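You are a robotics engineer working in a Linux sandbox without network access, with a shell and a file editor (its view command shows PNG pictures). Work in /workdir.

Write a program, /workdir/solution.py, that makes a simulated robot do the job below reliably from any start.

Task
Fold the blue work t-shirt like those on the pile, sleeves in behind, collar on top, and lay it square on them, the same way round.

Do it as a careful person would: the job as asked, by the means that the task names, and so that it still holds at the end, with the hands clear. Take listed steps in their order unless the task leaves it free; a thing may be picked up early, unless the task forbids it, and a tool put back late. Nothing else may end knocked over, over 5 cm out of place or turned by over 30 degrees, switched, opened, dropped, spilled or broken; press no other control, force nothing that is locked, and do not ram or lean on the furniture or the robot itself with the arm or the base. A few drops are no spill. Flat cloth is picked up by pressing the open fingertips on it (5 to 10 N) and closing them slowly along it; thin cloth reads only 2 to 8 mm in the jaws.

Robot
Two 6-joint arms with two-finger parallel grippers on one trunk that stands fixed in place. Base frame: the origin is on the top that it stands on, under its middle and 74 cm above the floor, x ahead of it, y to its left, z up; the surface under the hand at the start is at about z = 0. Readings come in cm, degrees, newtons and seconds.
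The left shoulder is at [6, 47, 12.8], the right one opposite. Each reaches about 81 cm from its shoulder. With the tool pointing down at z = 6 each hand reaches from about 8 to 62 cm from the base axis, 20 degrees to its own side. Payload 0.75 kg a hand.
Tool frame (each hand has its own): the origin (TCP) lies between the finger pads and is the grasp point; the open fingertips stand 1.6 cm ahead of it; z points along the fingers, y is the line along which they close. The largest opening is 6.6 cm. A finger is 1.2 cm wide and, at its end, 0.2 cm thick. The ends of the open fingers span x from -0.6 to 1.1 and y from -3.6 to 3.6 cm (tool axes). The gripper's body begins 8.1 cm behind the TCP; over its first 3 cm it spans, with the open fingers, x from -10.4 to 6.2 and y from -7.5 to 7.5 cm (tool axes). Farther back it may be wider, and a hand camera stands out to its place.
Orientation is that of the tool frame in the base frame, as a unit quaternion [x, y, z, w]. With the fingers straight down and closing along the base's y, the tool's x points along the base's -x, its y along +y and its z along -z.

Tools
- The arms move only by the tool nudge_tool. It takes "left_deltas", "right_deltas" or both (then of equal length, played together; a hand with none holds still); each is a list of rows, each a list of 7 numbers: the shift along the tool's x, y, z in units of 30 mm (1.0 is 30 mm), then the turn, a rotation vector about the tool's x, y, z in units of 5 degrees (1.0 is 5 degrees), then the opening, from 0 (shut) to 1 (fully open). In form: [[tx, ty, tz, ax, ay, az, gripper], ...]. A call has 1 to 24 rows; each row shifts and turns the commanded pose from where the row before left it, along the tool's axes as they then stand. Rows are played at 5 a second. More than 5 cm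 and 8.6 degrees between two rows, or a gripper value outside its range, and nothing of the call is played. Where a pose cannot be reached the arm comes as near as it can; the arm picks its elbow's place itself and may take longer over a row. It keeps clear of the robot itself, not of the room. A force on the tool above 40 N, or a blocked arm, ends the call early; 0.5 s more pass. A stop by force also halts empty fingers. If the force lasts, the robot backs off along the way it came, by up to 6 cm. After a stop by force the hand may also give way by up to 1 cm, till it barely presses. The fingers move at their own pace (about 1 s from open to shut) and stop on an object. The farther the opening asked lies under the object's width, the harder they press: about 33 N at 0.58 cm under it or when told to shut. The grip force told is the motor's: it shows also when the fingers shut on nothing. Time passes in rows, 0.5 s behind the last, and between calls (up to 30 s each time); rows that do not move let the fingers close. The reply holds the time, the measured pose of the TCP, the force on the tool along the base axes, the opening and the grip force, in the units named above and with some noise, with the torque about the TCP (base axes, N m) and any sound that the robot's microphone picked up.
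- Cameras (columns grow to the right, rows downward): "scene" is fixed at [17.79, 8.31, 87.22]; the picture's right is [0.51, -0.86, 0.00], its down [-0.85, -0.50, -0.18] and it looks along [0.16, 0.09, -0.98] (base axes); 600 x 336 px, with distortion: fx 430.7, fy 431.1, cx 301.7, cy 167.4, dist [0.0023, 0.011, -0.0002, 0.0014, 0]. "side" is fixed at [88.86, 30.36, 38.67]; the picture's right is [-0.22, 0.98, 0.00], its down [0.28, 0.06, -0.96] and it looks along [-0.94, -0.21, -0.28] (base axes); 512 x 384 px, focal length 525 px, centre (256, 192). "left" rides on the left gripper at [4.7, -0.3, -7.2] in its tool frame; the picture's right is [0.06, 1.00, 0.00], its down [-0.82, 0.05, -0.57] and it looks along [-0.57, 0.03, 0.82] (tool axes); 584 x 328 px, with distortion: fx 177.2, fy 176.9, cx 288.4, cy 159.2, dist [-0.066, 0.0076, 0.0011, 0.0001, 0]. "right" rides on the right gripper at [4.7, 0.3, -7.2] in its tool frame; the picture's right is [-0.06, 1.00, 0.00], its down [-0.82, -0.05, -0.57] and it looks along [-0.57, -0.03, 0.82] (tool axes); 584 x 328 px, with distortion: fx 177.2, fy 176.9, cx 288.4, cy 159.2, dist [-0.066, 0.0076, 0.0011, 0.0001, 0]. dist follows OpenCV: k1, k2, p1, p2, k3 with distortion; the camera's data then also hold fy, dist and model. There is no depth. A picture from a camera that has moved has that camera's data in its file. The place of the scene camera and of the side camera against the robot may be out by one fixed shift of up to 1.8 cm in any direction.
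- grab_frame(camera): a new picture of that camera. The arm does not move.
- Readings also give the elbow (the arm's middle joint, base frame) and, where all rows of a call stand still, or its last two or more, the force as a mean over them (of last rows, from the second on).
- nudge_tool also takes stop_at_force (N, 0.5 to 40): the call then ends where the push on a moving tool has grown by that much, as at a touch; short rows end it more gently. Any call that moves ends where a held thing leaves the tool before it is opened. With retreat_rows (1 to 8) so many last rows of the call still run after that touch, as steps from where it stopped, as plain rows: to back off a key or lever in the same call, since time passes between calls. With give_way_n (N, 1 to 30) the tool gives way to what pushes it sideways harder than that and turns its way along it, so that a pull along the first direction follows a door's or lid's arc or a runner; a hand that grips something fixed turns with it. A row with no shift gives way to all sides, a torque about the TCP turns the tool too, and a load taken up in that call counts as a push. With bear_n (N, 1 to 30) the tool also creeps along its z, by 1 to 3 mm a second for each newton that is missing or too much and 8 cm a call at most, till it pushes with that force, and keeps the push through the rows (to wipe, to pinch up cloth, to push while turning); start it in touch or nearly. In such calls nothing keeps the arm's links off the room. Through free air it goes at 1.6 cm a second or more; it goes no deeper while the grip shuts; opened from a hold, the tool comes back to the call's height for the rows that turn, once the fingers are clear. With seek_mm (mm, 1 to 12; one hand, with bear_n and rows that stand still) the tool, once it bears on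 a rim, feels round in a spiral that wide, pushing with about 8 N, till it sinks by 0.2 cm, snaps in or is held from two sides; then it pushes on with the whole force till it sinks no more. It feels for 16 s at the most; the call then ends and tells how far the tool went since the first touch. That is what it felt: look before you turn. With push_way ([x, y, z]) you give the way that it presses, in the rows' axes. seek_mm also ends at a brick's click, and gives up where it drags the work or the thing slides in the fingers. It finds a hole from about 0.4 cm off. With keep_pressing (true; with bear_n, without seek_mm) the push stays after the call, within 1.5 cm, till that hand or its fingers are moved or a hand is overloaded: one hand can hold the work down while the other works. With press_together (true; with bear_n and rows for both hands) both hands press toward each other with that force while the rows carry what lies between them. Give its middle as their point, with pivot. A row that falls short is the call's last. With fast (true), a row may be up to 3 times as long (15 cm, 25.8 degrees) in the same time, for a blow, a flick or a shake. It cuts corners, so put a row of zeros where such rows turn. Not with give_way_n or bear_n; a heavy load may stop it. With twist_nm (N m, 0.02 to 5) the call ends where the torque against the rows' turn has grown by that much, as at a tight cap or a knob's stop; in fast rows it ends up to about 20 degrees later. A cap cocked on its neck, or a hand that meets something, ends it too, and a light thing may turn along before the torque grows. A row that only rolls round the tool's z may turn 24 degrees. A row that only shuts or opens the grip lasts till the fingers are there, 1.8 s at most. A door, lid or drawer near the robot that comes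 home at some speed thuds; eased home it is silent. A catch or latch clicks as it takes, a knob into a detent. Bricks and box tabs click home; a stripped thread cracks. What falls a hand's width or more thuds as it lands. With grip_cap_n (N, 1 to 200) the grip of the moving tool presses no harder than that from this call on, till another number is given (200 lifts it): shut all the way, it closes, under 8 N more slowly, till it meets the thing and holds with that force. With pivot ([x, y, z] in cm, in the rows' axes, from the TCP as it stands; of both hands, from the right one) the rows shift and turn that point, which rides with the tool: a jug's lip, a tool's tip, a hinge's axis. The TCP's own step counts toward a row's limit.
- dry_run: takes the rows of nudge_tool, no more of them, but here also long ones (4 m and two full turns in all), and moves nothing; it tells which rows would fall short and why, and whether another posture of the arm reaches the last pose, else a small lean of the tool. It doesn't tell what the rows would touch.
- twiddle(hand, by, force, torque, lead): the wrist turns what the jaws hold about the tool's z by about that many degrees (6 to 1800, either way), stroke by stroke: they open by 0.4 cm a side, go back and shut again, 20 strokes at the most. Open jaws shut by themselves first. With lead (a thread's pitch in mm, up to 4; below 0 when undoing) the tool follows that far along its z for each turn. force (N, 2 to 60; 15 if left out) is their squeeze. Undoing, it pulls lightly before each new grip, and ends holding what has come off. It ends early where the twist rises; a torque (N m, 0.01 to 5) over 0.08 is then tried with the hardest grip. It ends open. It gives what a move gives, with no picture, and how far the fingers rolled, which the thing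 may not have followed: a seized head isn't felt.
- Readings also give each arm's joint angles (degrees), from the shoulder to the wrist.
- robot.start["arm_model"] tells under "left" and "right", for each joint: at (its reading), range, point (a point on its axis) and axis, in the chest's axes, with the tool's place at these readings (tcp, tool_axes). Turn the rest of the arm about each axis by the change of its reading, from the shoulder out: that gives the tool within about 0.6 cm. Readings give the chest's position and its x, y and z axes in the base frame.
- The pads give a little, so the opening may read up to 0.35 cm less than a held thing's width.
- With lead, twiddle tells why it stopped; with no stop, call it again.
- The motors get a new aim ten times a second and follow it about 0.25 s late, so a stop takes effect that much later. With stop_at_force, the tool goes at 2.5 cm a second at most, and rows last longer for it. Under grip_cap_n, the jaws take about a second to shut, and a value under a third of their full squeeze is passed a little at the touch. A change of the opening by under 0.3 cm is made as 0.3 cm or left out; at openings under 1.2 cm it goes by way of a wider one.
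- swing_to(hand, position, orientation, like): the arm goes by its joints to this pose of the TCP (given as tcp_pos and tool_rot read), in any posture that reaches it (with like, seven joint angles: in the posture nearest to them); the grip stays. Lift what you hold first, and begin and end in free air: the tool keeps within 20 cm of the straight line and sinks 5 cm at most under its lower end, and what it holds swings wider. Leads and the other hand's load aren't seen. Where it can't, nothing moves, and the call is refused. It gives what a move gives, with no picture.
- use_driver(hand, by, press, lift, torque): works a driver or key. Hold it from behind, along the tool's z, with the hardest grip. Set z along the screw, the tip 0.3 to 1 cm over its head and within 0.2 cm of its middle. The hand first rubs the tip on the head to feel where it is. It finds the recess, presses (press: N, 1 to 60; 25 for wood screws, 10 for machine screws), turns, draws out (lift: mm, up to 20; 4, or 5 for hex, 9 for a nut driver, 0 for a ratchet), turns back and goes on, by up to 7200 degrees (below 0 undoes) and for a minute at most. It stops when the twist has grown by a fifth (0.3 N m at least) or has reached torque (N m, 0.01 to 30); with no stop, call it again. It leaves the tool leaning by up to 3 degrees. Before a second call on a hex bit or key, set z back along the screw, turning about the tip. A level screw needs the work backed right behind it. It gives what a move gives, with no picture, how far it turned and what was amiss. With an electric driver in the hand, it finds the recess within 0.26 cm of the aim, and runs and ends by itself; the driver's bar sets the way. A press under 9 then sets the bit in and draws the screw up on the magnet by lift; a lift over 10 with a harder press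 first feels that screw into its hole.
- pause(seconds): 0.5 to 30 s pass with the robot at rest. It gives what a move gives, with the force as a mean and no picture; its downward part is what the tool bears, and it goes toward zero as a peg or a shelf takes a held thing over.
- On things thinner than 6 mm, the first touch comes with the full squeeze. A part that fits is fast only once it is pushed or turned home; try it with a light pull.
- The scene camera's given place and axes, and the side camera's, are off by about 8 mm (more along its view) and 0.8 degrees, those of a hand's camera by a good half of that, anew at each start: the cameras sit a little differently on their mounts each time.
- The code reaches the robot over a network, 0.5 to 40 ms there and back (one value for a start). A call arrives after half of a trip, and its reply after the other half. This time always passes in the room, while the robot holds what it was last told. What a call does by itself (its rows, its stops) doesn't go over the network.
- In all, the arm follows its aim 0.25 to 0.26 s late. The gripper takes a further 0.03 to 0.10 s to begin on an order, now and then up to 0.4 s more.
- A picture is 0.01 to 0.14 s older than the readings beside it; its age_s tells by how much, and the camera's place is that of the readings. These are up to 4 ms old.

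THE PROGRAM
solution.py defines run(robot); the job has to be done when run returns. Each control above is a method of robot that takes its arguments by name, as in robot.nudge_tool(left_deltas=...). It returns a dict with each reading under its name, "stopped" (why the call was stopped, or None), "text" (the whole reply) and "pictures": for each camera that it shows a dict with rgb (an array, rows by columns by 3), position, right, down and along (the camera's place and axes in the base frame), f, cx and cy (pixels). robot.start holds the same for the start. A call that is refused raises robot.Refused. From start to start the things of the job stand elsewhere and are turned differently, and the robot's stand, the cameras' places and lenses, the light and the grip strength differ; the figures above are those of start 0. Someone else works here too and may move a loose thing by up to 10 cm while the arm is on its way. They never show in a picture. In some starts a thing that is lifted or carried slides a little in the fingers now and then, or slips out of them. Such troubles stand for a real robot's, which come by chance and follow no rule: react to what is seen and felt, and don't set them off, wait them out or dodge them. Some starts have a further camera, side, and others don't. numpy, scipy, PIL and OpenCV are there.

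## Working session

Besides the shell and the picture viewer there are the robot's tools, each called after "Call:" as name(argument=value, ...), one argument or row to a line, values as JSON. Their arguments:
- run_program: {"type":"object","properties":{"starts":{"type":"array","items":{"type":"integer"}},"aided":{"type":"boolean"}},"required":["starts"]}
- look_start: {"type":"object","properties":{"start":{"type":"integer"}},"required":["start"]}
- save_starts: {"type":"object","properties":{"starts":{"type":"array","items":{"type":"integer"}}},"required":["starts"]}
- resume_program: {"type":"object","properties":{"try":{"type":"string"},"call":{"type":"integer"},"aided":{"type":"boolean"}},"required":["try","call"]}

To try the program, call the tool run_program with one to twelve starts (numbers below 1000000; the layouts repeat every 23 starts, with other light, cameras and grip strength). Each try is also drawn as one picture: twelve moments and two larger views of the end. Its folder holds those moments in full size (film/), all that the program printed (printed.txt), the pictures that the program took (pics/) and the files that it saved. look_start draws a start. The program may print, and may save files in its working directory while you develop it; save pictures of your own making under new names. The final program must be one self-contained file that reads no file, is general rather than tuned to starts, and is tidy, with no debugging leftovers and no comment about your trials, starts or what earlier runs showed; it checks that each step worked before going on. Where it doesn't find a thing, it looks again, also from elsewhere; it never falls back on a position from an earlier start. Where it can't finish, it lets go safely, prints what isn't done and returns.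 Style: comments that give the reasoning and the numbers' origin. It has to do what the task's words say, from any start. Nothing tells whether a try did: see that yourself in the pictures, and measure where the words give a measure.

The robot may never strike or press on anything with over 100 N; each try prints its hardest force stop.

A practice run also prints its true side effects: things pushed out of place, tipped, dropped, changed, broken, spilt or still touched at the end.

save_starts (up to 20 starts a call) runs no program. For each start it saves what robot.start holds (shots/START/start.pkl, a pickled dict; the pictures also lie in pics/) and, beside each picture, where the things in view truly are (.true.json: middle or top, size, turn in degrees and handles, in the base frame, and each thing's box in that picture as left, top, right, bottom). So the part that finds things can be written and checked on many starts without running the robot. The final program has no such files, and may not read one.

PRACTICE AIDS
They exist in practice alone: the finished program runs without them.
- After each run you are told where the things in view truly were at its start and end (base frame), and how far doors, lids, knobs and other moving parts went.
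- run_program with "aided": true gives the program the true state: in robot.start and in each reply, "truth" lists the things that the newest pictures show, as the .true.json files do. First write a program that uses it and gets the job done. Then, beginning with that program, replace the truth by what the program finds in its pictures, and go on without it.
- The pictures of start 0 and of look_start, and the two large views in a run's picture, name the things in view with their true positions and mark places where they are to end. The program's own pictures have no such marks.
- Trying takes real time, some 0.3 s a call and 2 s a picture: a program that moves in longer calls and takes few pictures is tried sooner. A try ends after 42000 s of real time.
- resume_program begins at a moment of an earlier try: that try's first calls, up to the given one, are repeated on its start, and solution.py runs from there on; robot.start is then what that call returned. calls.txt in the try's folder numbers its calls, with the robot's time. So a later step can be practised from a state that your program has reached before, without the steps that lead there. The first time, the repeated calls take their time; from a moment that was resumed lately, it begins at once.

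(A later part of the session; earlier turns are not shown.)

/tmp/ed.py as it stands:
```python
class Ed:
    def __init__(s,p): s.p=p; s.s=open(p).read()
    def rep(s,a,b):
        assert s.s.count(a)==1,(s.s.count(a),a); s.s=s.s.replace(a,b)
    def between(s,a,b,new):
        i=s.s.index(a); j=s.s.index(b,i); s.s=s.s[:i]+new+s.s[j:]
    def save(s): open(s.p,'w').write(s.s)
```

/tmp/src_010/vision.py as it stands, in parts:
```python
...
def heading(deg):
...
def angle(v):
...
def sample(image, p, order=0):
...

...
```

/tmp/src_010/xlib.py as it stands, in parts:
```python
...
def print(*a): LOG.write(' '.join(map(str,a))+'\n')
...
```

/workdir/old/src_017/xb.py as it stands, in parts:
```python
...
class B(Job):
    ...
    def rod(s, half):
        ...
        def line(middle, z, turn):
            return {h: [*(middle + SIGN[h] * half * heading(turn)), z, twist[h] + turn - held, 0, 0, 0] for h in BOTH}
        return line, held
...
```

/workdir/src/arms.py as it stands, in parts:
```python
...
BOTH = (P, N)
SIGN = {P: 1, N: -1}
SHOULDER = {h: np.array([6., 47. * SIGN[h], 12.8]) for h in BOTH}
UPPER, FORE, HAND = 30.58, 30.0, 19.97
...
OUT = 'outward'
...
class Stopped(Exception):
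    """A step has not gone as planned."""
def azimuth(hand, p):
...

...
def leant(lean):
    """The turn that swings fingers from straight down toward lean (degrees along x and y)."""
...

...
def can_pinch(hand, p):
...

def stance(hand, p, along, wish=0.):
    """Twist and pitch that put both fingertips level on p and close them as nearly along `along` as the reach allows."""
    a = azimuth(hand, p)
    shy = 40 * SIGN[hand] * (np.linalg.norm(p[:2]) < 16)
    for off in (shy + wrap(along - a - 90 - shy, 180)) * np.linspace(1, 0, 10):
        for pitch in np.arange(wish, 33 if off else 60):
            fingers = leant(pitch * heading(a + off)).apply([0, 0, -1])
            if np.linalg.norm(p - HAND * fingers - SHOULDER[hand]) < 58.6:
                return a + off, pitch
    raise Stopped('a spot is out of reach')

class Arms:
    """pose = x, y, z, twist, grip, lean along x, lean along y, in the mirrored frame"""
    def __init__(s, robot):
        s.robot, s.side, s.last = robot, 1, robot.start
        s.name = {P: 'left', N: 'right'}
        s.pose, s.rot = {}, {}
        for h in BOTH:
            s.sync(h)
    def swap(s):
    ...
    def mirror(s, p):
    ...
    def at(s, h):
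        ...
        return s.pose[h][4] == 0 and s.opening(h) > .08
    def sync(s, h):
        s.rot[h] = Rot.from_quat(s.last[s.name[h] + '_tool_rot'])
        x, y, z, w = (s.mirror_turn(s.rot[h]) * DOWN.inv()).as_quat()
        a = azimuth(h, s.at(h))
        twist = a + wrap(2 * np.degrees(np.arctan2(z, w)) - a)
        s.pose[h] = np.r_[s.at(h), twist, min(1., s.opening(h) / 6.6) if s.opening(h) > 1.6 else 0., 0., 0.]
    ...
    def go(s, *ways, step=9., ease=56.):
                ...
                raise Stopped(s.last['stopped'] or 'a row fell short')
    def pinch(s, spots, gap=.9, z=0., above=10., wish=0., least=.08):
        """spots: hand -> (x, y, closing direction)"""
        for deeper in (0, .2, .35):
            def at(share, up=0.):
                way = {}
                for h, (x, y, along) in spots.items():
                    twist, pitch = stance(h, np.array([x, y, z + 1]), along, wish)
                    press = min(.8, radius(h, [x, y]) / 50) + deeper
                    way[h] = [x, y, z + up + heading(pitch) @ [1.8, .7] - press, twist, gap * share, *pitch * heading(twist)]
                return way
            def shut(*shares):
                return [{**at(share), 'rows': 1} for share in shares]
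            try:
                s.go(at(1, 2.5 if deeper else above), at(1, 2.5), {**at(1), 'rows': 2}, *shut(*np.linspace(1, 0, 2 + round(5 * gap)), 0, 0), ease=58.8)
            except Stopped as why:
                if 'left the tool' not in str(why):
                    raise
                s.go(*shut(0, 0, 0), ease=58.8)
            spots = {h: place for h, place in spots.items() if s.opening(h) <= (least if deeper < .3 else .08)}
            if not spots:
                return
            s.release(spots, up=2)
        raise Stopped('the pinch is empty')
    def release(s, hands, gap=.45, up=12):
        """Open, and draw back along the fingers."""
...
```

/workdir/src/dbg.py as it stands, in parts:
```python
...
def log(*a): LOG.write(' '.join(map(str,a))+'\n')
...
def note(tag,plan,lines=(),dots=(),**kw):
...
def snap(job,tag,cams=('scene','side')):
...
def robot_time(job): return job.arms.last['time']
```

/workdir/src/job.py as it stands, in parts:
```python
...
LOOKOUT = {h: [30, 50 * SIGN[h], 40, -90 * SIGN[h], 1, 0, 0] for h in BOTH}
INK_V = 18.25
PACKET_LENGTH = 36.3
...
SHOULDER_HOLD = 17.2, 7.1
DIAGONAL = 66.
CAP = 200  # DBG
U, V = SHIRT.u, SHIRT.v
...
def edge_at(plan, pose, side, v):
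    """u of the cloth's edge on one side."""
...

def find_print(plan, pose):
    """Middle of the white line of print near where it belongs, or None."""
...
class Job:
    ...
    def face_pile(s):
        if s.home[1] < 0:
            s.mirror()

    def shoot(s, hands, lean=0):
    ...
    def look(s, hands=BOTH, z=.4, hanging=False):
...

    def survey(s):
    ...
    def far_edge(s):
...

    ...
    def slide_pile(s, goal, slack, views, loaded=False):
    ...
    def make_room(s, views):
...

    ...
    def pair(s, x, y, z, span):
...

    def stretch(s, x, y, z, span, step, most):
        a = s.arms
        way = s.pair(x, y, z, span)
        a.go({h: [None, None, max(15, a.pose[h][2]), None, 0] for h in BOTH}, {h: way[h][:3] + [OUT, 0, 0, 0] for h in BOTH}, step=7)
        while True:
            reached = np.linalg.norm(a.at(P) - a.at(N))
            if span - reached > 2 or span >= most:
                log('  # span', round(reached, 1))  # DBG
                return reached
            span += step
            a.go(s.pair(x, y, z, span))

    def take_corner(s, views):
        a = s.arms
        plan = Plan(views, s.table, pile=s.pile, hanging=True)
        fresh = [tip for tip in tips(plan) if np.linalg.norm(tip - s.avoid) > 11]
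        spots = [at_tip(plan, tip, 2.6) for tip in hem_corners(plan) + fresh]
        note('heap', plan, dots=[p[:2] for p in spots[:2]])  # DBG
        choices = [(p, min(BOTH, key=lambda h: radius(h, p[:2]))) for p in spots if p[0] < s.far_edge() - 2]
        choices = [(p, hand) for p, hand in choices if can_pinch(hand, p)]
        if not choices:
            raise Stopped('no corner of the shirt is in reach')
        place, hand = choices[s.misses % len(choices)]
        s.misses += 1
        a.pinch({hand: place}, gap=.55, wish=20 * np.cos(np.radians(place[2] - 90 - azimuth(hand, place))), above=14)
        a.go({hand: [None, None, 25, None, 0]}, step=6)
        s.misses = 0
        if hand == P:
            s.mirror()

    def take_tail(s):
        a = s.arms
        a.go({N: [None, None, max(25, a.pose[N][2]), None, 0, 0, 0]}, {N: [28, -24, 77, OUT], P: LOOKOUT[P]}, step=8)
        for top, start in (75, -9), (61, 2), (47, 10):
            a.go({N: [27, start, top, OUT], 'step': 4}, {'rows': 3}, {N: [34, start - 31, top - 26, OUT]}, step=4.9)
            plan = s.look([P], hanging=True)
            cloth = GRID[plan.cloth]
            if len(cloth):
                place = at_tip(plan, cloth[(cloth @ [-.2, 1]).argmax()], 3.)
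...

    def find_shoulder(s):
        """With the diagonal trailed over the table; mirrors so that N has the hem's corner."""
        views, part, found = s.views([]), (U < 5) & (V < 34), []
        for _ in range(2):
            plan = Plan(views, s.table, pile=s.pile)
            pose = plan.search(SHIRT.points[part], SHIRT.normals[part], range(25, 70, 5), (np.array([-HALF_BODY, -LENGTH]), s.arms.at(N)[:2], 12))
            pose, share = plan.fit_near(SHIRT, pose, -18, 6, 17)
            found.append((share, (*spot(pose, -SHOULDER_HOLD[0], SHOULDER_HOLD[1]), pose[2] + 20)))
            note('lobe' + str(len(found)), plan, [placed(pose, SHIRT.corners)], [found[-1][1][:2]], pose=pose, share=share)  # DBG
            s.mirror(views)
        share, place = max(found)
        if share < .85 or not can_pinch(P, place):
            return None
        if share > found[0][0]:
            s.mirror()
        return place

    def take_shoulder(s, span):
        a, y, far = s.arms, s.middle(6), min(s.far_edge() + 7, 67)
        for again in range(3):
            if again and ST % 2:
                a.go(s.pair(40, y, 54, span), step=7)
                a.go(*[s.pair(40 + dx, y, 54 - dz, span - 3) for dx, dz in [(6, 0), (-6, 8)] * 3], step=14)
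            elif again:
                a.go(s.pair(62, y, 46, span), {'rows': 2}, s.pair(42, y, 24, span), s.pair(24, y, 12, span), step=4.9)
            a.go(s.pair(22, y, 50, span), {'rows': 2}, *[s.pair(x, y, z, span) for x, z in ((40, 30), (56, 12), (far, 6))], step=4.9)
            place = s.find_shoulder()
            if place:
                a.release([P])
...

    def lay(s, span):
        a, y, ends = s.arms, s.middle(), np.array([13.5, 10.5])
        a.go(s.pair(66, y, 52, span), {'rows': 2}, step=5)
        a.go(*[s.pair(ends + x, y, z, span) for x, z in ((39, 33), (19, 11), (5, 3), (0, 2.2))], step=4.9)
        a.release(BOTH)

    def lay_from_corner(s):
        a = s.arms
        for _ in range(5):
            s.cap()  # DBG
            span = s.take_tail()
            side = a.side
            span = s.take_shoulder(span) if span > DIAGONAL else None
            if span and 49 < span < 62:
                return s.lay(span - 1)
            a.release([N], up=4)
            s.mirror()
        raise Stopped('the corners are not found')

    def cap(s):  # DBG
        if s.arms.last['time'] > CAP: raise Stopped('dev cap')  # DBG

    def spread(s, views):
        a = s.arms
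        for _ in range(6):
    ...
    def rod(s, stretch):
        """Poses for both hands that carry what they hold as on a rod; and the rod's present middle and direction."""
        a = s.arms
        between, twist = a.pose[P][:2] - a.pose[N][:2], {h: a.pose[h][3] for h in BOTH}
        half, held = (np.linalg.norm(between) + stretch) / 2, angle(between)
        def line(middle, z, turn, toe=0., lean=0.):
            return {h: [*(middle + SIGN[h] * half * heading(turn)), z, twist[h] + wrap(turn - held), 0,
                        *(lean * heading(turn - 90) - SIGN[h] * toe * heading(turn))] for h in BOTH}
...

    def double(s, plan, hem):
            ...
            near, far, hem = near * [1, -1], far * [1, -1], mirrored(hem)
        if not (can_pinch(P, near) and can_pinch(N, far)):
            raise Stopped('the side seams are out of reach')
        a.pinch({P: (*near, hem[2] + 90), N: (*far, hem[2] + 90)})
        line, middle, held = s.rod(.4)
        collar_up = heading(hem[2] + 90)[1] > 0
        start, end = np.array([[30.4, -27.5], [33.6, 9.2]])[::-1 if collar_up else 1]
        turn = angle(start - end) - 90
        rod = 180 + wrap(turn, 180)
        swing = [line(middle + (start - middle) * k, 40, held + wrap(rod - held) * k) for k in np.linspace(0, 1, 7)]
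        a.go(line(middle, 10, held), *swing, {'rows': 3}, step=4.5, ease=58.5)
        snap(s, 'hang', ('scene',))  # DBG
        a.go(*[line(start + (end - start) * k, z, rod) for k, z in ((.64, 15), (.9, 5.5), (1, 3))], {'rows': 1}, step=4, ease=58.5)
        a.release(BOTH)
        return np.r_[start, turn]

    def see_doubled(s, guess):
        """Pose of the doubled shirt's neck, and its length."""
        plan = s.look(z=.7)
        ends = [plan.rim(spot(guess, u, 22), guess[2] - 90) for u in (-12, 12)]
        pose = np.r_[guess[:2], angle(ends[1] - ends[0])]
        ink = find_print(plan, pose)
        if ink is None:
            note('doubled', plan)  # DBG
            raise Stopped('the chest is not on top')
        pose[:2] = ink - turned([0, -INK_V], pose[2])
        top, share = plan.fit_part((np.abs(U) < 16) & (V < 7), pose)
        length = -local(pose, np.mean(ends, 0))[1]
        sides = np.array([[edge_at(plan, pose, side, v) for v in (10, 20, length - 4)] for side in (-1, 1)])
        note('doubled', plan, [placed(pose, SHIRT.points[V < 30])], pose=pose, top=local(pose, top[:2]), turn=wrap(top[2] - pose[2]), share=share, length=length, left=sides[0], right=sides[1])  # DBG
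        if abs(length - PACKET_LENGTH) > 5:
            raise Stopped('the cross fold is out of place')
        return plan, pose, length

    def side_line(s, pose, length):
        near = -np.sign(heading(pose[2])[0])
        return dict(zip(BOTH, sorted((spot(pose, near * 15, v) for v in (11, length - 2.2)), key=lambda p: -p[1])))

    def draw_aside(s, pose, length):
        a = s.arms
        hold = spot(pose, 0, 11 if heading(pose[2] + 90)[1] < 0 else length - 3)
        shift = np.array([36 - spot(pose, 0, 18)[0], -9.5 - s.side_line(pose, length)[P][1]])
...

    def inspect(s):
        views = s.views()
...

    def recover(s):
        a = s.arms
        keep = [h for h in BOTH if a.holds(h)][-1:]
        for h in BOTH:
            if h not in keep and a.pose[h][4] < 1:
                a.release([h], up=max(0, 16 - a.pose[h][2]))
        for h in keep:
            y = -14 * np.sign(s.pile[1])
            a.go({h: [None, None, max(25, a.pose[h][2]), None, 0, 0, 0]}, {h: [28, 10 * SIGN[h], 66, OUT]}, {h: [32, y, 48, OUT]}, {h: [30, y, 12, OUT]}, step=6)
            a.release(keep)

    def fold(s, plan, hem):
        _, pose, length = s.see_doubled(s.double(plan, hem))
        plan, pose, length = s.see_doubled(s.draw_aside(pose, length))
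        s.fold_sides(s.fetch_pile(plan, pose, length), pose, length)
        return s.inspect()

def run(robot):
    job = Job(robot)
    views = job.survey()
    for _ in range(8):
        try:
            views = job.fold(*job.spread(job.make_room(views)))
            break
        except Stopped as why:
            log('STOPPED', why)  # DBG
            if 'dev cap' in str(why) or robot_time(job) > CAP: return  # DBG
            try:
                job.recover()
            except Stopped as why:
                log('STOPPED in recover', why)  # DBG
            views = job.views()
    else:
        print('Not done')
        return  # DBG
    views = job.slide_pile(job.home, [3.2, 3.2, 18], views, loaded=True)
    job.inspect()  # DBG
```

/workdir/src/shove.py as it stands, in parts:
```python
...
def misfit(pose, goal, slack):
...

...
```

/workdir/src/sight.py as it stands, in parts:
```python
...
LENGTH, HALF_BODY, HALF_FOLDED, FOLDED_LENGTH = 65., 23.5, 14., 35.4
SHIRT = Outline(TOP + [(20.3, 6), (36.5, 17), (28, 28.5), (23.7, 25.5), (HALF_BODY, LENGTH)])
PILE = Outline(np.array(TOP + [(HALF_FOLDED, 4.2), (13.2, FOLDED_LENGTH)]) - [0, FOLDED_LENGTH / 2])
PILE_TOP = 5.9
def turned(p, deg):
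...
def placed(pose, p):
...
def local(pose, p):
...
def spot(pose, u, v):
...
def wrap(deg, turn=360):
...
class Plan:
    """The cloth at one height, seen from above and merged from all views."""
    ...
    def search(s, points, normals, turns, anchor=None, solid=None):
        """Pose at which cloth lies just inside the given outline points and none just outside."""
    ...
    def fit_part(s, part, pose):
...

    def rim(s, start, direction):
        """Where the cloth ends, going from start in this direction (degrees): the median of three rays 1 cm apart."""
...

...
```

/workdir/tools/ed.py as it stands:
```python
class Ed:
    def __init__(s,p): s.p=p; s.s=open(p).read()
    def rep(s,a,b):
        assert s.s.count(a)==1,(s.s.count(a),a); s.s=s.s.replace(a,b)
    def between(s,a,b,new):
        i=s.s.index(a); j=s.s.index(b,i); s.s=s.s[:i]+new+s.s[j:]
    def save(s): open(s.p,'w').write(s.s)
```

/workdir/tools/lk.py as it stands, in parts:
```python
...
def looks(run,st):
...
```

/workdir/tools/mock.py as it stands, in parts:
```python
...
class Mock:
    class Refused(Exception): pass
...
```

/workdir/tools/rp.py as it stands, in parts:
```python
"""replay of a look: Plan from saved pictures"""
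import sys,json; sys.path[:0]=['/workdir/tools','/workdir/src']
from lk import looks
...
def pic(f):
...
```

View /workdir/out/a.png

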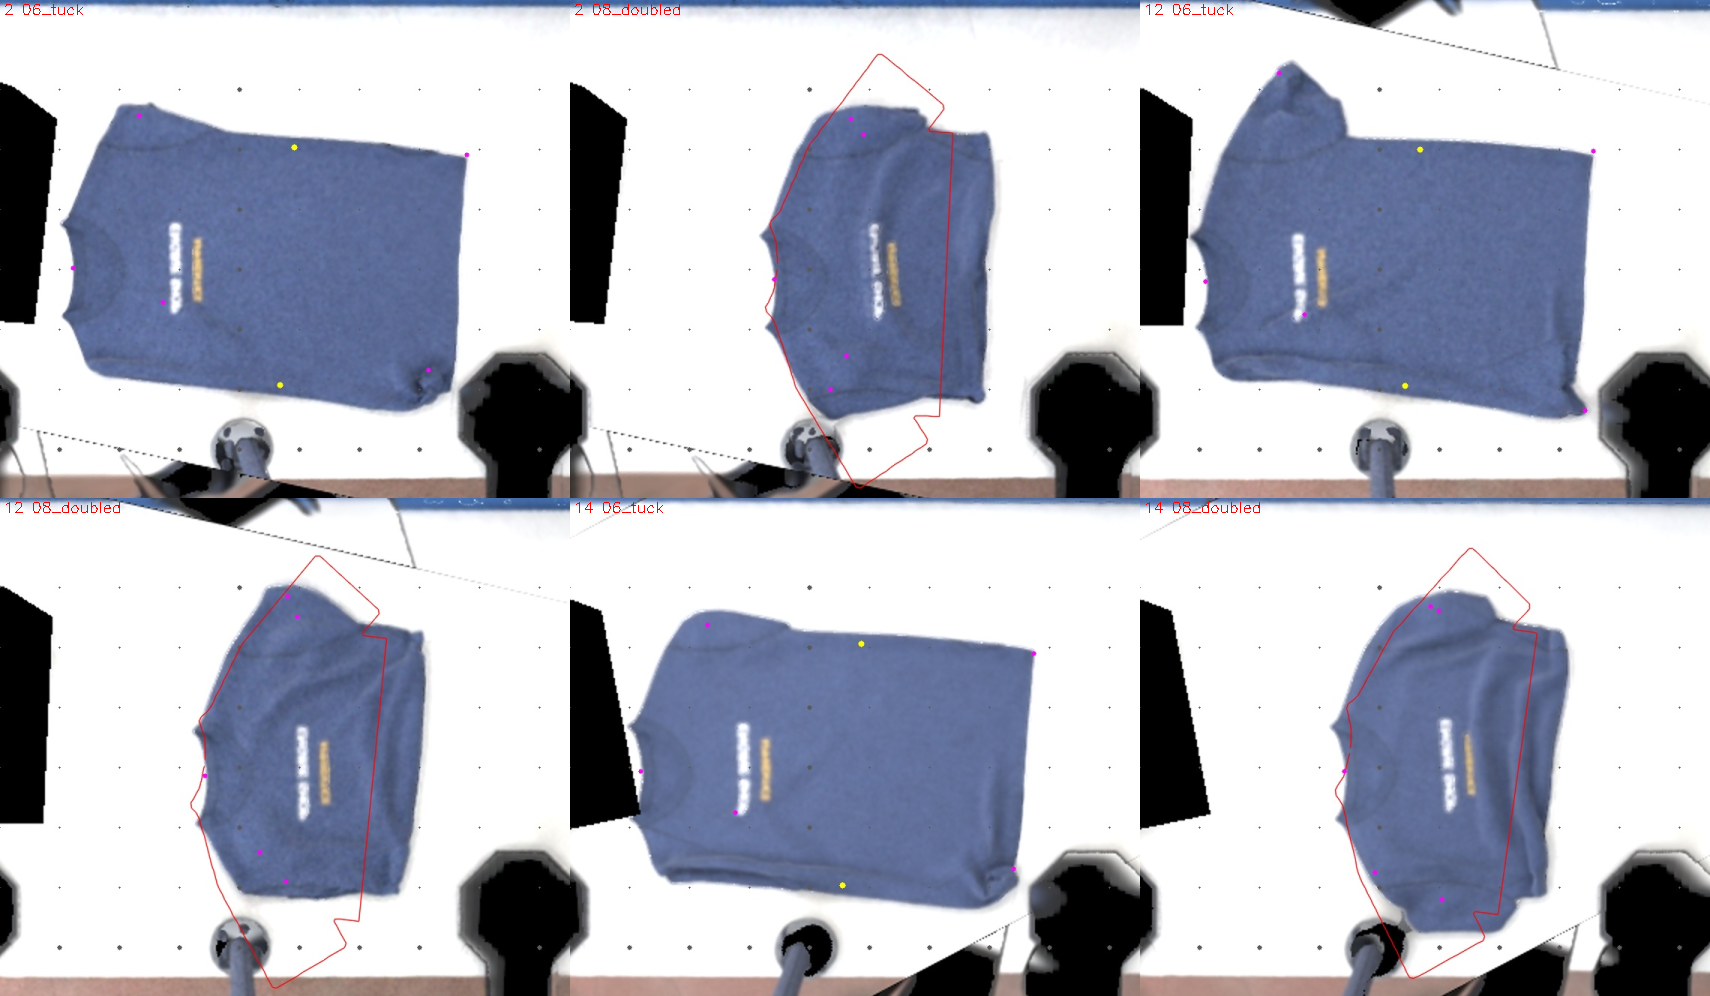

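```bash
cd /workdir; cat > /tmp/e1.py <<'EOF'
import sys; sys.path.insert(0,'/workdir/tools')
from ed import Ed
e=Ed('src/arms.py')
e.between('def stance(','class Arms', '''def stance(hand, p, along, wish=0., about=0.):
    """Twist, pitch and lean that put both fingertips level on p and close them as nearly along `along` as the reach allows."""
    a = azimuth(hand, p)
    shy = 40 * SIGN[hand] * (np.linalg.norm(p[:2]) < 16)
    for off in (shy + wrap(along - a - 90 - shy, 180)) * np.linspace(1, 0, 10):
        for pitch in np.arange(wish, 33 if off else 60):
            lean = pitch * heading(a + off)
            if np.linalg.norm(p - HAND * leant(lean).apply([0, 0, -1]) - SHOULDER[hand]) < 58.6:
                return a + off + about, pitch, lean
    raise Stopped('a spot is out of reach')

''')
e.rep("def pinch(s, spots, gap=.9, z=0., above=10., wish=0., least=.08):","def pinch(s, spots, gap=.9, z=0., above=10., least=.08):")
e.rep("""for h, (x, y, along) in spots.items():
                    twist, pitch = stance(h, np.array([x, y, z + 1]), along, wish)""","""for h, (x, y, *how) in spots.items():
                    twist, pitch, lean = stance(h, np.array([x, y, z + 1]), *how)""")
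e.rep("gap * share, *pitch * heading(twist)]","gap * share, *lean]")
e.rep("    def sync(s, h):","""    def check(s, hands):
        if not all(s.holds(h) for h in hands):
            raise Stopped('the shirt has slipped out')
    def sync(s, h):""")
e.save()

e=Ed('src/job.py')
e.rep("""        while True:
            reached =""","""        while True:
            a.check(BOTH)
            reached =""")
e.rep("""a.pinch({hand: place}, gap=.55, wish=20 * np.cos(np.radians(place[2] - 90 - azimuth(hand, place))), above=14)""",
"""a.pinch({hand: (*place, 20 * np.cos(np.radians(place[2] - 90 - azimuth(hand, place))))}, gap=.55, above=14)""")
e.rep("""            plan = s.look([P], hanging=True)
""","""            a.check([N])
            plan = s.look([P], hanging=True)
""")
e.between("    def find_shoulder(s):","    def lay(s, span):",'''    def find_shoulder(s):
        """With the diagonal trailed over the table; mirrors so that N has the hem's corner."""
        views, part, found = s.views([]), (U < 9) & (V < 40), []
        corner = np.array([2 - HALF_BODY, 2 - LENGTH])
        for _ in range(2):
            plan, held = Plan(views, s.table, pile=s.pile), s.arms.at(N)[:2]
            pose = plan.search(SHIRT.points[part], SHIRT.normals[part], range(30, 66, 5), (corner, held, 7))
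            pose = plan.fit_part((U < 8) & (U > -30) & (V < 14), pose)[0]
            collar, shoulder = (plan.traces(pose, part) for part in ((np.abs(U) < 9) & (V < 5), (U < -9) & (U > -30) & (V < 14)))
            place = (*spot(pose, -SHOULDER_HOLD[0], SHOULDER_HOLD[1]), pose[2] + 20)
            likely = 36 < pose[2] < 60 and np.linalg.norm(placed(pose, corner) - held) < 16.5 and can_pinch(P, place)
            found.append((likely * (collar > .72) * (shoulder > .68) * (collar + shoulder), place))
            note('lobe' + str(len(found)), plan, [placed(pose, SHIRT.corners)], [place[:2]], pose=pose, share=found[-1][0], collar=collar, shoulder=shoulder, d=np.linalg.norm(placed(pose, corner) - held))  # DBG
            s.mirror(views)
        score, place = max(found)
        if score > found[0][0]:
            s.mirror()
        return place if score else None

    def trail(s, span):
        a, y, far = s.arms, s.middle(6), min(s.far_edge() + 7, 67)
        a.go(s.pair(22, y, 50, span), {'rows': 2}, *[s.pair(x, y, z, span) for x, z in ((40, 30), (56, 12), (far, 6))], step=4.9)
        a.check(BOTH)
        place = s.find_shoulder()
        a.go({h: [far - 16, None, 5] for h in BOTH}, step=6)
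        return place

''')
e.rep("""        a.go(s.pair(66, y, 52, span), {'rows': 2}, step=5)
""","""        a.go(s.pair(66, y, 52, span), {'rows': 2}, step=5)
        a.check(BOTH)
""")
e.between("    def lay_from_corner(s):","    def cap(s):",'''    def lay_from_corner(s):
        a = s.arms
        for _ in range(5):
            s.cap()  # DBG
            span = s.take_tail()
            place = s.trail(span) if span > DIAGONAL else None
            if place:
                a.release([P])
                a.pinch({P: place})
                span = s.stretch(46, s.middle(), 54, 50, 4, 66)
                if 49 < span < 62:
                    return s.lay(span - 1)
            else:
                s.mirror()
            a.release([P], up=4 if a.pose[P][2] > 20 else 16)
        raise Stopped('the corners are not found')

''')
e.rep("twist[h] + wrap(turn - held), 0,","twist[h] + turn - held, 0,")
e.rep("half, held = (np.linalg.norm(between) + stretch) / 2, angle(between)","half, held = (np.linalg.norm(between) + stretch) / 2, 90 + wrap(angle(between) - 90)")
e.between("        if s.home[1] < 0:\n            s.mirror()\n            near, far, hem","    def inspect(s):",'''        if not (can_pinch(P, near) and can_pinch(N, far)):
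            raise Stopped('the side seams are out of reach')
        a.pinch({P: (*near, hem[2] + 90), N: (*far, hem[2] + 90, 0, 180 * (s.home[1] < 0))})
        s.face_pile()
        line, middle, held = s.rod(.4)
        start, end = np.array([[33.6, 9.2], [30.4, -27.5]])
        turn = angle(start - end) + 90
        swing = [line(middle + (start - middle) * k, 45, held + (turn - held) * k) for k in np.linspace(0, 1, 3 + int(abs(turn - held) / 12))]
        a.go(line(middle, 10, held), *swing, {'rows': 4}, step=4.9, ease=58.5)
        a.check(BOTH)
        snap(s, 'hang', ('scene', 'side'))  # DBG
        a.go(*[line(start + (end - start) * k, z, turn) for k, z in ((0, 40), (.64, 15), (.9, 5.5), (1, 3))], {'rows': 1}, step=4, ease=58.5)
        a.release(BOTH)
        return np.r_[start, turn - 180]

    def see_doubled(s, views, guess):
        """Pose of the doubled shirt's neck, its length, and the two places to take it by."""
        plan = Plan(views, s.table, .7, s.pile)
        ends = [plan.rim(spot(guess, u, 22), guess[2] - 90) for u in (-12, 12)]
        pose = np.r_[guess[:2], angle(ends[1] - ends[0])]
        ink = find_print(plan, pose)
        if ink is None:
            note('doubled', plan)  # DBG
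            raise Stopped('the chest is not on top')
        pose[:2] = ink - turned([0, -INK_V], pose[2])
        top, share = plan.fit_part((np.abs(U) < 16) & (V < 7), pose)
        length = -local(pose, np.mean(ends, 0))[1]
        foot = spot(pose, np.clip(edge_at(plan, pose, 1, length - 3) - HALF_BODY, -2.5, 2.5), length)
        neck = top[:2] if share > .7 else pose[:2]
        raw = pose  # DBG
        pose = np.r_[neck, angle(neck - foot) - 90]
        length = np.linalg.norm(neck - foot)
        end = plan.rim(spot(pose, -15, 22), pose[2] - 90) + 2.2 * heading(pose[2] + 90)
        holds = {P: spot(pose, -15, 11), N: end}
        sides = np.array([[edge_at(plan, pose, side, v) for v in (10, 20, length - 4)] for side in (-1, 1)])  # DBG
        note('doubled', plan, [placed(pose, SHIRT.points[V < 30])], list(holds.values()), pose=pose, raw=raw, top=top, share=share, length=length, ink=local(pose, ink), left=sides[0], right=sides[1])  # DBG
        if abs(length - PACKET_LENGTH) > 5:
            raise Stopped('the cross fold is out of place')
        return pose, length, holds

    def fetch_pile(s, views, pose):
        goal, slack = np.array([37.3, max(spot(pose, u, 0)[1] for u in (-7, 7)) + 2.5 + 18.4, 0]), [2.6, 1.8, 8]
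        views = s.slide_pile(goal, slack, views)
        if misfit(s.pile, goal, slack) > 2.2:
            raise Stopped('the pile does not come beside the shirt')
        return views

    def fold_sides(s, views, pose, length, holds):
        a = s.arms
        goal = np.r_[spot(s.pile, 0, (PACKET_LENGTH - length - FOLDED_LENGTH) / 2), s.pile[2]]
        plan = Plan(views, s.table, PILE_TOP); ink = find_print(plan, goal); note('ready', plan, [placed(s.pile, PILE.points)], list(holds.values()), pose=pose, pile=s.pile, ink=[] if ink is None else local(s.pile, ink))  # DBG
        a.pinch({P: (*holds[P], pose[2], 12), N: (*holds[N], pose[2])}, gap=.95, z=.1, least=.26)
        s.lay_on_pile(pose, goal)

    def lay_on_pile(s, pose, goal):
        a = s.arms
        line, middle, held = s.rod(.8)
        turn, v = held + wrap(goal[2] - pose[2]), -local(pose, middle)[1]
        def over(w, z, lean=0.):
            return line(spot(goal, 0, v) + w * heading(turn - 90), PILE_TOP + z, turn, 8, lean)
        out = heading(held - 90)
        a.go(line(middle, 10, held, 8), line(middle + 9 * out, 40, held, 8), line(middle + 10 * out, 56, held, 8), over(-10.5, 51), {'rows': 4}, step=4.5, ease=58.5)
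        a.check(BOTH)
        snap(s, 'above')  # DBG
        a.go(over(12, 31), {'rows': 1}, step=3.5, ease=58.5)
        snap(s, 'reverse')  # DBG
        a.go(over(2, 22, 10), over(-3, 11, 35), over(-8.5, 5, 50), over(-12.4, 2.8, 50), {'rows': 1}, step=3.5, ease=58.5)
        snap(s, 'down')  # DBG
        a.release(BOTH)

''')
i=e.s.index("    def recover(s):")
e.s=e.s[:i]+'''    def recover(s):
        """Leaves the shirt in N alone if the table is clear for it, else on the table."""
        a = s.arms
        held = [h for h in BOTH if a.holds(h)]
        if any(a.pose[h][0] > s.far_edge() - 10 for h in held):
            a.go({h: [min(a.pose[h][0], s.far_edge() - 14), None, max(15, a.pose[h][2])] for h in held}, step=6)
        if held == [P]:
            s.mirror()
        for h in (P,) if held else BOTH:
            if a.pose[h][4] < 1:
                a.release([h], up=4)
            a.go({h: [None, None, max(22, a.pose[h][2])]}, {h: LOOKOUT[h]})
        if held and abs(s.pile[1]) < 44:
            y = -18 * np.sign(s.pile[1])
            a.go({N: [None, None, max(25, a.pose[N][2]), None, 0, 0, 0]}, {N: [28, -10, 66, OUT]}, {N: [32, y, 48, OUT]}, {N: [30, y, 12, OUT]}, step=6)
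            a.release([N])

    def fold(s, plan, hem):
        guess = s.double(plan, hem)
        views = s.views()
        pose = s.see_doubled(views, guess)[0]
        views = s.fetch_pile(views, pose)
        s.fold_sides(views, *s.see_doubled(views, pose))
        return s.inspect()

def run(robot):
    job = Job(robot)
    views = job.survey()
    for attempt in range(8):
        try:
            if attempt:
                job.recover()
                if job.arms.holds(N):
                    job.lay_from_corner()
                views = job.views()
            views = job.fold(*job.spread(job.make_room(views)))
            break
        except Stopped as why:
            log('STOPPED', why)  # DBG
            if 'dev cap' in str(why) or robot_time(job) > CAP: return  # DBG
    else:
        print('Not done')
        return  # DBG
    views = job.slide_pile(job.home, [3.2, 3.2, 18], views, loaded=True)
    job.inspect()  # DBG
'''
e.rep("CAP = 200","CAP = 150")
e.save()
e=Ed('src/sight.py')
e.rep("    def rim(s,","""    def traces(s, pose, part):
        \"\"\"Share of a part of the pattern that lies within 1 cm of an edge in view.\"\"\"
        p = placed(pose, SHIRT.points[part])
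        return float((sample(s.trusted, p) * (np.abs(sample(s.distance, p, 1)) < 1)).mean())

    def rim(s,""")
e.save()
EOF
python3 /tmp/e1.py; cat tools/mock.py; cat tools/rp.py | head -30
```

```text
"""kinematic stand-in, to catch coding errors only"""
import sys,os,pickle,json,numpy as np,importlib.util
from scipy.spatial.transform import Rotation as Rot
class Mock:
    class Refused(Exception): pass
    def __init__(s,st,truths=None):
        s.start=pickle.load(open(f'/workdir/shots/{st}/start.pkl','rb')); s.s={k:v for k,v in s.start.items() if k!='pictures'}
        s.truth=json.load(open(f'/workdir/shots/{st}/pics/000_scene.true.json'))['things']; s.start['truth']=s.truth; s.truths=truths or {}; s.k=0
    def nudge_tool(s,left_deltas=None,right_deltas=None,fast=False,**kw):
        s.s=dict(s.s)
        for h,rows in(('left',left_deltas),('right',right_deltas)):
            if not rows: continue
            assert len(rows)<=24
            p=np.array(s.s[h+'_tcp_pos']); R=Rot.from_quat(s.s[h+'_tool_rot'])
            for r in rows:
                r=np.array(r); m=3 if fast else 1
                assert np.linalg.norm(r[:3])*3<=5*m and np.linalg.norm(r[3:6])*5<=8.6*m and 0<=r[6]<=1,r
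                p=p+R.apply(r[:3]*3); R=R*Rot.from_rotvec(np.radians(r[3:6]*5))
            s.s[h+'_tcp_pos']=p.tolist(); s.s[h+'_tool_rot']=R.as_quat().tolist(); s.s[h+'_opening']=max(.25,round(r[6]*6.6,2)); n=len(rows)
        s.s['time']=round(s.s['time']+.2*n+.5,1); s.s['stopped']=None; s.s['text']='time'
        return s.s
    def grab_frame(s,camera):
        if camera=='scene':
            s.k+=1
            if s.k in s.truths: [t for t in s.truth if t['name'].startswith('blue')][0].update(s.truths[s.k])
        return {'pictures':{camera:s.start['pictures'][camera]},'truth':s.truth}
def go(st,truths=None):
    d=f'/tmp/mock_start{st}'; os.system(f'rm -rf {d}; mkdir -p {d}'); os.chdir(d)
    sp=importlib.util.spec_from_file_location('sol','/workdir/solution.py'); m=importlib.util.module_from_spec(sp); sp.loader.exec_module(m)
    m.run(Mock(st%23,truths))
"""replay of a look: Plan from saved pictures"""
import sys,json; sys.path[:0]=['/workdir/tools','/workdir/src']
from lk import looks
from sight import *
def pic(f):
    d=json.load(open(f[:-4]+'.json')); d=d.get('camera',d) if isinstance(d.get('camera'),dict) else d
    d['rgb']=cv2.imread(f)[:,:,::-1]; return d
def views_of(run,st,k,L=None):
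    L=L or looks(run,st); l0,l=L[0],L[k]
    V0=[View(pic(f),l0['side']) for f in l0['files'].values()]
    register(V0,np.array([SCENE_SPREAD]+[HAND_SPREAD]*(len(V0)-1)))
    sc=V0[0]
    if l0['side']!=l['side']: sc.mirror()
    V=[View(pic(f),l['side']) for c,f in l['files'].items() if c!='side']
    V[0].pos,V[0].axes=sc.pos,sc.axes
    if len(V)>1: register(V[1:],np.array([HAND_SPREAD]*(len(V)-1)),l['table'])
    return V,l
def plan_of(run,st,k,L=None,**kw):
    V,l=views_of(run,st,k,L); kw.setdefault('pile',l['pile'])
    return Plan(V,l['table'],**kw),l
```

```bash
cd /workdir; grep -c "def trail\|def traces\|def check" src/job.py src/sight.py src/arms.py; cat > /tmp/e2.py <<'EOF'
import sys; sys.path.insert(0,'/workdir/tools')
from ed import Ed
e=Ed('src/job.py')
e.rep("""        pose = s.see_doubled(views, guess)[0]
        views = s.fetch_pile(views, pose)
        s.fold_sides(views, *s.see_doubled(views, pose))
""","""        first = s.see_doubled(views, guess)
        views = s.fetch_pile(views, first[0])
        again = s.see_doubled(views, first[0])
        s.fold_sides(views, *(again if np.linalg.norm(again[2][N] - first[2][N]) > 2.5 else first))
""")
e.save()
EOF
python3 /tmp/e2.py
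cat > tools/m2.py <<'EOF'
"""code-path check with stored pictures"""
import sys; sys.path[:0]=['/workdir/tools','/workdir/src']
from mock import *
d='/tmp/mock_start1'; os.system(f'rm -rf {d}; mkdir -p {d}'); os.chdir(d)
from rp import pic,looks
import job as J
from job import *
J.CAP=9999
A=looks('019','12'); print([(k,l['tag'],l['side']) for k,l in enumerate(A)])
class M(Mock):
    cur=A[0]
    def grab_frame(s,camera):
        if camera=='side': raise s.Refused('no')
        if s.q and camera not in s.cur['files'] or s.q and camera in s.used: s.cur=s.q.pop(0); s.used=set()
        s.used.add(camera)
        return {'pictures':{camera:pic(s.cur['files'][camera])},'truth':s.truth}
    def show(s,*ks): s.cur=A[ks[0]]; s.q=[A[k] for k in ks[1:]]; s.used=set()
for other in (0,1):
    r=M(12); r.show(0,1); j=Job(r); v=j.survey()
    if j.arms.side!=A[6]['side']: j.mirror()
    j.pile=A[6]['pile'].copy(); r.show(6); v=j.views()
    plan,hem=j.spread(v)
    if other: j.home[1]*=-1
    log('DOUBLE',other); g=j.double(plan,hem)
    if other: break
    r.show(8); v=j.views(); f=j.see_doubled(v,g); j.pile=np.array([37.3,29,0.]); j.fold_sides(v,*f); j.inspect()
    log('front'); j.pile=A[6]['pile'].copy(); r.show(4); j.arms.pose[N][4]=0; j.arms.pose[P][4]=0; j.arms.go(j.pair(36,-5,52,74)); r.show(5); print(j.trail(74)); j.recover()
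EOF
python3 tools/m2.py; grep -v "truth" /tmp/mock_start1/log.txt | cut -c1-260 | sed -n 1,80p
```

```text
src/job.py:1
src/sight.py:1
src/arms.py:1
[(0, None, 1), (1, None, 1), (2, None, -1), (3, 'heap', -1), (4, 'tail', -1), (5, 'lobe2', -1), (6, 'tuck', -1), (7, 'hang', -1), (8, 'doubled', -1), (9, 'doubled', -1), (10, None, -1), (11, None, -1), (12, 'ready', -1), (13, None, -1), (14, None, -1), (15, None, -1), (16, 'heap', -1), (17, 'tail', -1), (18, 'lobe2', -1)]
(np.float64(33.464030497827565), np.float64(-3.3824254020796083), np.float64(69.56158390856854))
t=0.7 w=0 n=1 P[27.9, 41.3, 37.4, -0.0] t0 e[0.0, 0.0, 0.0] F[-1.0, -0.0, -2.0] o6.59 N[39.6, -47.0, 28.0, 0.0] t0 e[0.0, 0.0, 0.0] F[0.0, 0.0, -0.0] o6.59
t=2.4 w=0 n=6 P[30.0, 50.0, 40.0, -90.0] t22 e[0.0, 0.0, 0.0] F[-1.0, -0.0, -2.0] o6.6 N[30.0, -50.0, 40.0, 90.0] t22 e[0.0, 0.0, 0.0] F[0.0, 0.0, -0.0] o6.6
t=3.1 w=0 n=1 P[30.0, 50.0, 40.0, -90.0] t4 e[0.0, 0.0, 0.0] F[-1.0, -0.0, -2.0] o6.6 N[30.0, -50.0, 40.0, 90.0] t4 e[0.0, 0.0, 0.0] F[0.0, 0.0, -0.0] o6.6
  # table [73.2, 4.8, nan, 64.9] pile [26.8, -13.3, -92.2] 1.0 [(14, 2), (6, 2), (7, 2), (4, 1), (5, 2)]
  # ink 26.125 11.8125
  # 2 laid {'hem': [30.37, 30.84, -3.62], 'top': [28.26, 30.63, 4.68], 'shares': [0.98, 1.0], 'ink': [-0.52, -17.54], 'near': [-19.4, -20.9]} area 2814 dots []
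DOUBLE 0
  # 2 tuck {} area 2814 dots [[10.5, -4.3], [49.9, -6.8]]
t=7.4 w=2 n=19 P[10.5, -4.3, 1.0, -3.6] t0 e[-0.0, -0.0, 0.0] F[0.0, -0.0, -0.0] o0.25 N[49.9, -6.8, 1.1, -3.6] t7 e[0.0, -0.0, 0.0] F[-1.0, 0.0, -2.0] o0.25
   clipped N [53.5, 7.5, 45.0] [52.9, 6.8, 44.6]
   clipped N [53.5, 7.5, 45.0] [52.9, 6.8, 44.6]
t=11.5 w=3 n=18 P[13.7, 10.9, 45.0, -5.0] t20 e[-0.0, 0.0, 0.0] F[0.0, -0.0, -0.0] o0.25 N[52.9, 6.8, 44.6, -5.0] t96 e[0.0, 0.0, 0.0] F[-1.0, 0.0, -2.0] o0.25
  # 3 hang
t=15.6 w=3 n=18 P[10.5, -25.8, 3.0, -5.0] t44 e[-0.0, -0.0, -0.0] F[0.0, -0.0, -0.0] o0.25 N[50.3, -29.2, 3.0, -5.0] t0 e[0.0, -0.0, 0.0] F[-1.0, 0.0, -2.0] o0.25
t=17.5 w=3 n=7 P[10.5, -25.8, 15.0, -5.0] t50 e[-0.0, -0.0, -0.0] F[0.0, -0.0, -0.0] o2.97 N[50.3, -29.2, 15.0, -5.0] t0 e[0.0, -0.0, 0.0] F[-1.0, 0.0, -2.0] o2.97
t=19.8 w=3 n=9 P[30.0, 50.0, 40.0, -90.0] t4 e[0.0, -0.0, 0.0] F[0.0, -0.0, -0.0] o6.6 N[30.0, -50.0, 40.0, 90.0] t4 e[-0.0, -0.0, 0.0] F[-1.0, 0.0, -2.0] o6.6
  # ink 26.625 13.625
  # 4 doubled {'pose': [28.55, 7.33, 0.39], 'raw': [30.9, 7.53, -5.7], 'top': [28.55, 7.33, 2.5], 'share': 0.97, 'length': 36.9, 'ink': [0.41, -17.97], 'left': [-20.1, -20.6, -20.0], 'right': [27.2, 30.8, 24.6]} area 1613 dots [[13.6, -3.8], [13.8, -25.7]]
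  # ink 0.5 0.0
  # 4 ready {'pose': [28.55, 7.33, 0.39], 'pile': [37.3, 29.0, 0.0], 'ink': []} area 2462 dots [[13.6, -3.8], [13.8, -25.7]]
t=24.3 w=3 n=20 P[13.6, -3.8, 1.2, -89.6] t12 e[0.0, -0.0, 0.0] F[0.0, -0.0, -0.0] o0.25 N[13.8, -25.7, 1.4, 90.4] t0 e[0.0, -0.0, 0.0] F[-1.0, 0.0, -2.0] o0.25
t=25.8 w=3 n=5 P[13.6, -3.4, 3.2, -89.6] t12 e[0.0, -0.0, 0.0] F[0.0, -0.0, -0.0] o2.97 N[13.8, -25.7, 3.4, 90.4] t0 e[0.0, -0.0, 0.0] F[-1.0, 0.0, -2.0] o2.97
t=28.9 w=3 n=13 P[13.6, -3.8, 1.0, -89.6] t12 e[0.0, -0.0, 0.0] F[0.0, -0.0, -0.0] o0.25 N[13.8, -25.7, 1.2, 90.4] t0 e[0.0, -0.0, 0.0] F[-1.0, 0.0, -2.0] o0.25
t=30.4 w=3 n=5 P[13.6, -3.4, 3.0, -89.6] t12 e[0.0, -0.0, 0.0] F[0.0, -0.0, -0.0] o2.97 N[13.8, -25.7, 3.2, 90.4] t0 e[0.0, -0.0, 0.0] F[-1.0, 0.0, -2.0] o2.97
t=33.5 w=3 n=13 P[13.6, -3.8, 0.9, -89.6] t12 e[0.0, -0.0, 0.0] F[0.0, -0.0, -0.0] o0.25 N[13.8, -25.7, 1.1, 90.4] t0 e[0.0, -0.0, 0.0] F[-1.0, 0.0, -2.0] o0.25
t=38.8 w=3 n=27 P[26.8, 36.4, 56.9, -90.0] t45 e[0.0, -0.0, 0.0] F[0.0, -0.0, -0.0] o0.25 N[26.8, 13.7, 56.9, 90.0] t104 e[0.0, -0.0, 0.0] F[-1.0, 0.0, -2.0] o0.25
t=39.9 w=3 n=27 P[26.8, 36.4, 56.9, -90.0] t45 e[0.0, -0.0, 0.0] F[0.0, -0.0, -0.0] o0.25 N[26.8, 13.7, 56.9, 90.0] t104 e[0.0, -0.0, 0.0] F[-1.0, 0.0, -2.0] o0.25
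  # 5 above
t=42.4 w=4 n=10 P[49.3, 36.4, 36.9, -90.0] t15 e[0.0, -0.0, 0.0] F[0.0, -0.0, -0.0] o0.25 N[49.3, 13.7, 36.9, 90.0] t92 e[0.0, -0.0, 0.0] F[-1.0, 0.0, -2.0] o0.25
  # 6 reverse
t=45.7 w=4 n=14 P[24.9, 36.4, 8.7, -90.0] t51 e[0.0, -0.0, 0.0] F[0.0, -0.0, -0.0] o0.25 N[24.9, 13.7, 8.7, 90.0] t51 e[0.0, -0.0, 0.0] F[-1.0, 0.0, -2.0] o0.25
  # 7 down
t=47.6 w=4 n=7 P[21.8, 36.9, 19.2, -90.0] t49 e[0.0, -0.0, 0.0] F[0.0, -0.0, -0.0] o2.97 N[21.8, 13.2, 19.2, 90.0] t53 e[0.0, -0.0, 0.0] F[-1.0, 0.0, -2.0] o2.97
t=49.3 w=4 n=6 P[30.0, 50.0, 40.0, -90.0] t4 e[0.0, -0.0, 0.0] F[0.0, -0.0, -0.0] o6.6 N[30.0, -50.0, 40.0, 90.0] t4 e[-0.0, -0.0, 0.0] F[-1.0, 0.0, -2.0] o6.6
  # ink 0.0 0.0
  # 8 done {'pile': [37.3, 29.0, 0.0], 'ink': []} area 2387 dots []
  # 9 end
front
t=50.4 w=4 n=3 P[36.0, 32.0, 52.0, -90.0] t45 e[0.0, -0.0, 0.0] F[0.0, -0.0, -0.0] o0.25 N[36.0, -42.0, 52.0, 90.0] t42 e[0.0, -0.0, 0.0] F[-1.0, 0.0, -2.0] o0.25
t=54.7 w=4 n=19 P[67.0, 31.0, 6.0, -90.0] t23 e[0.0, -0.0, 0.0] F[0.0, -0.0, -0.0] o0.25 N[67.0, -43.0, 6.0, 90.0] t17 e[0.0, -0.0, 0.0] F[-1.0, 0.0, -2.0] o0.25
  # 10 lobe1 {'pose': [39.22, 14.31, 49.56], 'share': 1.68, 'collar': 0.85, 'shoulder': 0.83, 'd': 6.22} area 1832 dots [[33.5, -3.4]]
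  # 10 lobe2 {'pose': [50.87, 31.27, 38.44], 'share': 0.0, 'collar': 0.8, 'shoulder': 0.17, 'd': 6.21} area 1832 dots [[41.8, 15.0]]
t=55.8 w=5 n=3 P[51.0, 31.0, 5.0, -90.0] t0 e[0.0, -0.0, 0.0] F[0.0, -0.0, -0.0] o0.25 N[51.0, -43.0, 5.0, 90.0] t0 e[0.0, 0.0, 0.0] F[-1.0, 0.0, -2.0] o0.25
t=57.3 w=5 n=5 P[51.0, 31.0, 9.0, -90.0] t0 e[0.0, -0.0, 0.0] F[0.0, -0.0, -0.0] o2.97
t=59.0 w=5 n=6 P[30.0, 50.0, 40.0, -90.0] t4 e[0.0, -0.0, 0.0] F[0.0, -0.0, -0.0] o6.6
t=0.7 w=5 n=1 P[27.9, 41.3, 37.4, -0.0] t0 e[0.0, 0.0, 0.0] F[-1.0, -0.0, -2.0] o6.59 N[39.6, -47.0, 28.0, 0.0] t0 e[0.0, 0.0, 0.0] F[0.0, 0.0, -0.0] o6.59
t=2.4 w=5 n=6 P[30.0, 50.0, 40.0, -90.0] t22 e[0.0, 0.0, 0.0] F[-1.0, -0.0, -2.0] o6.6 N[30.0, -50.0, 40.0, 90.0] t22 e[0.0, 0.0, 0.0] F[0.0, 0.0, -0.0] o6.6
t=3.1 w=5 n=1 P[30.0, 50.0, 40.0, -90.0] t4 e[0.0, 0.0, 0.0] F[-1.0, -0.0, -2.0] o6.6 N[30.0, -50.0, 40.0, 90.0] t4 e[0.0, 0.0, 0.0] F[0.0, 0.0, -0.0] o6.6
  # table [73.2, 4.8, nan, 64.9] pile [26.8, -13.3, -92.2] 1.0 [(14, 2), (6, 2), (7, 2), (4, 1), (5, 2)]
  # ink 26.125 11.8125
  # 13 laid {'hem': [30.37, 30.84, -3.62], 'top': [28.26, 30.63, 4.68], 'shares': [0.98, 1.0], 'ink': [-0.52, -17.54], 'near': [-19.4, -20.9]} area 2814 dots []
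DOUBLE 1
  # 13 tuck {} area 2814 dots [[10.5, -4.3], [49.9, -6.8]]
t=7.4 w=7 n=19 P[10.5, -4.3, 1.0, -3.6] t0 e[-0.0, -0.0, 0.0] F[0.0, -0.0, -0.0] o0.25 N[49.9, -6.8, 1.1, 176.4] t7 e[0.0, 0.0, -0.0] F[-1.0, 0.0, -2.0] o0.25
   clipped N [53.5, 7.5, 45.0] [52.9, 6.8, 44.6]
   clipped N [53.5, 7.5, 45.0] [52.9, 6.8, 44.6]
t=12.7 w=7 n=30 P[15.3, 17.6, 45.0, -26.4] t15 e[0.0, -0.0, 0.0] F[-1.0, -0.0, -2.0] o0.25 N[51.0, -0.1, 45.0, 153.6] t75 e[0.0, 0.0, 0.0] F[0.0, 0.0, -0.0] o0.25
t=14.4 w=7 n=30 P[13.7, 10.9, 45.0, -5.0] t20 e[0.0, -0.0, 0.0] F[-1.0, -0.0, -2.0] o0.25 N[52.9, 6.8, 44.6, 175.0] t96 e[0.0, 0.0, 0.0] F[0.0, 0.0, -0.0] o0.25
  # 14 hang
t=18.5 w=7 n=18 P[10.5, -25.8, 3.0, -5.0] t44 e[0.0, -0.0, -0.0] F[-1.0, -0.0, -2.0] o0.25 N[50.3, -29.2, 3.0, 175.0] t0 e[0.0, 0.0, -0.0] F[0.0, 0.0, -0.0] o0.25
t=20.4 w=7 n=7 P[10.5, -25.8, 15.0, -5.0] t50 e[0.0, -0.0, 0.0] F[-1.0, -0.0, -2.0] o2.97 N[50.3, -29.2, 15.0, 175.0] t0 e[0.0, 0.0, -0.0] F[0.0, 0.0, -0.0] o2.97
```

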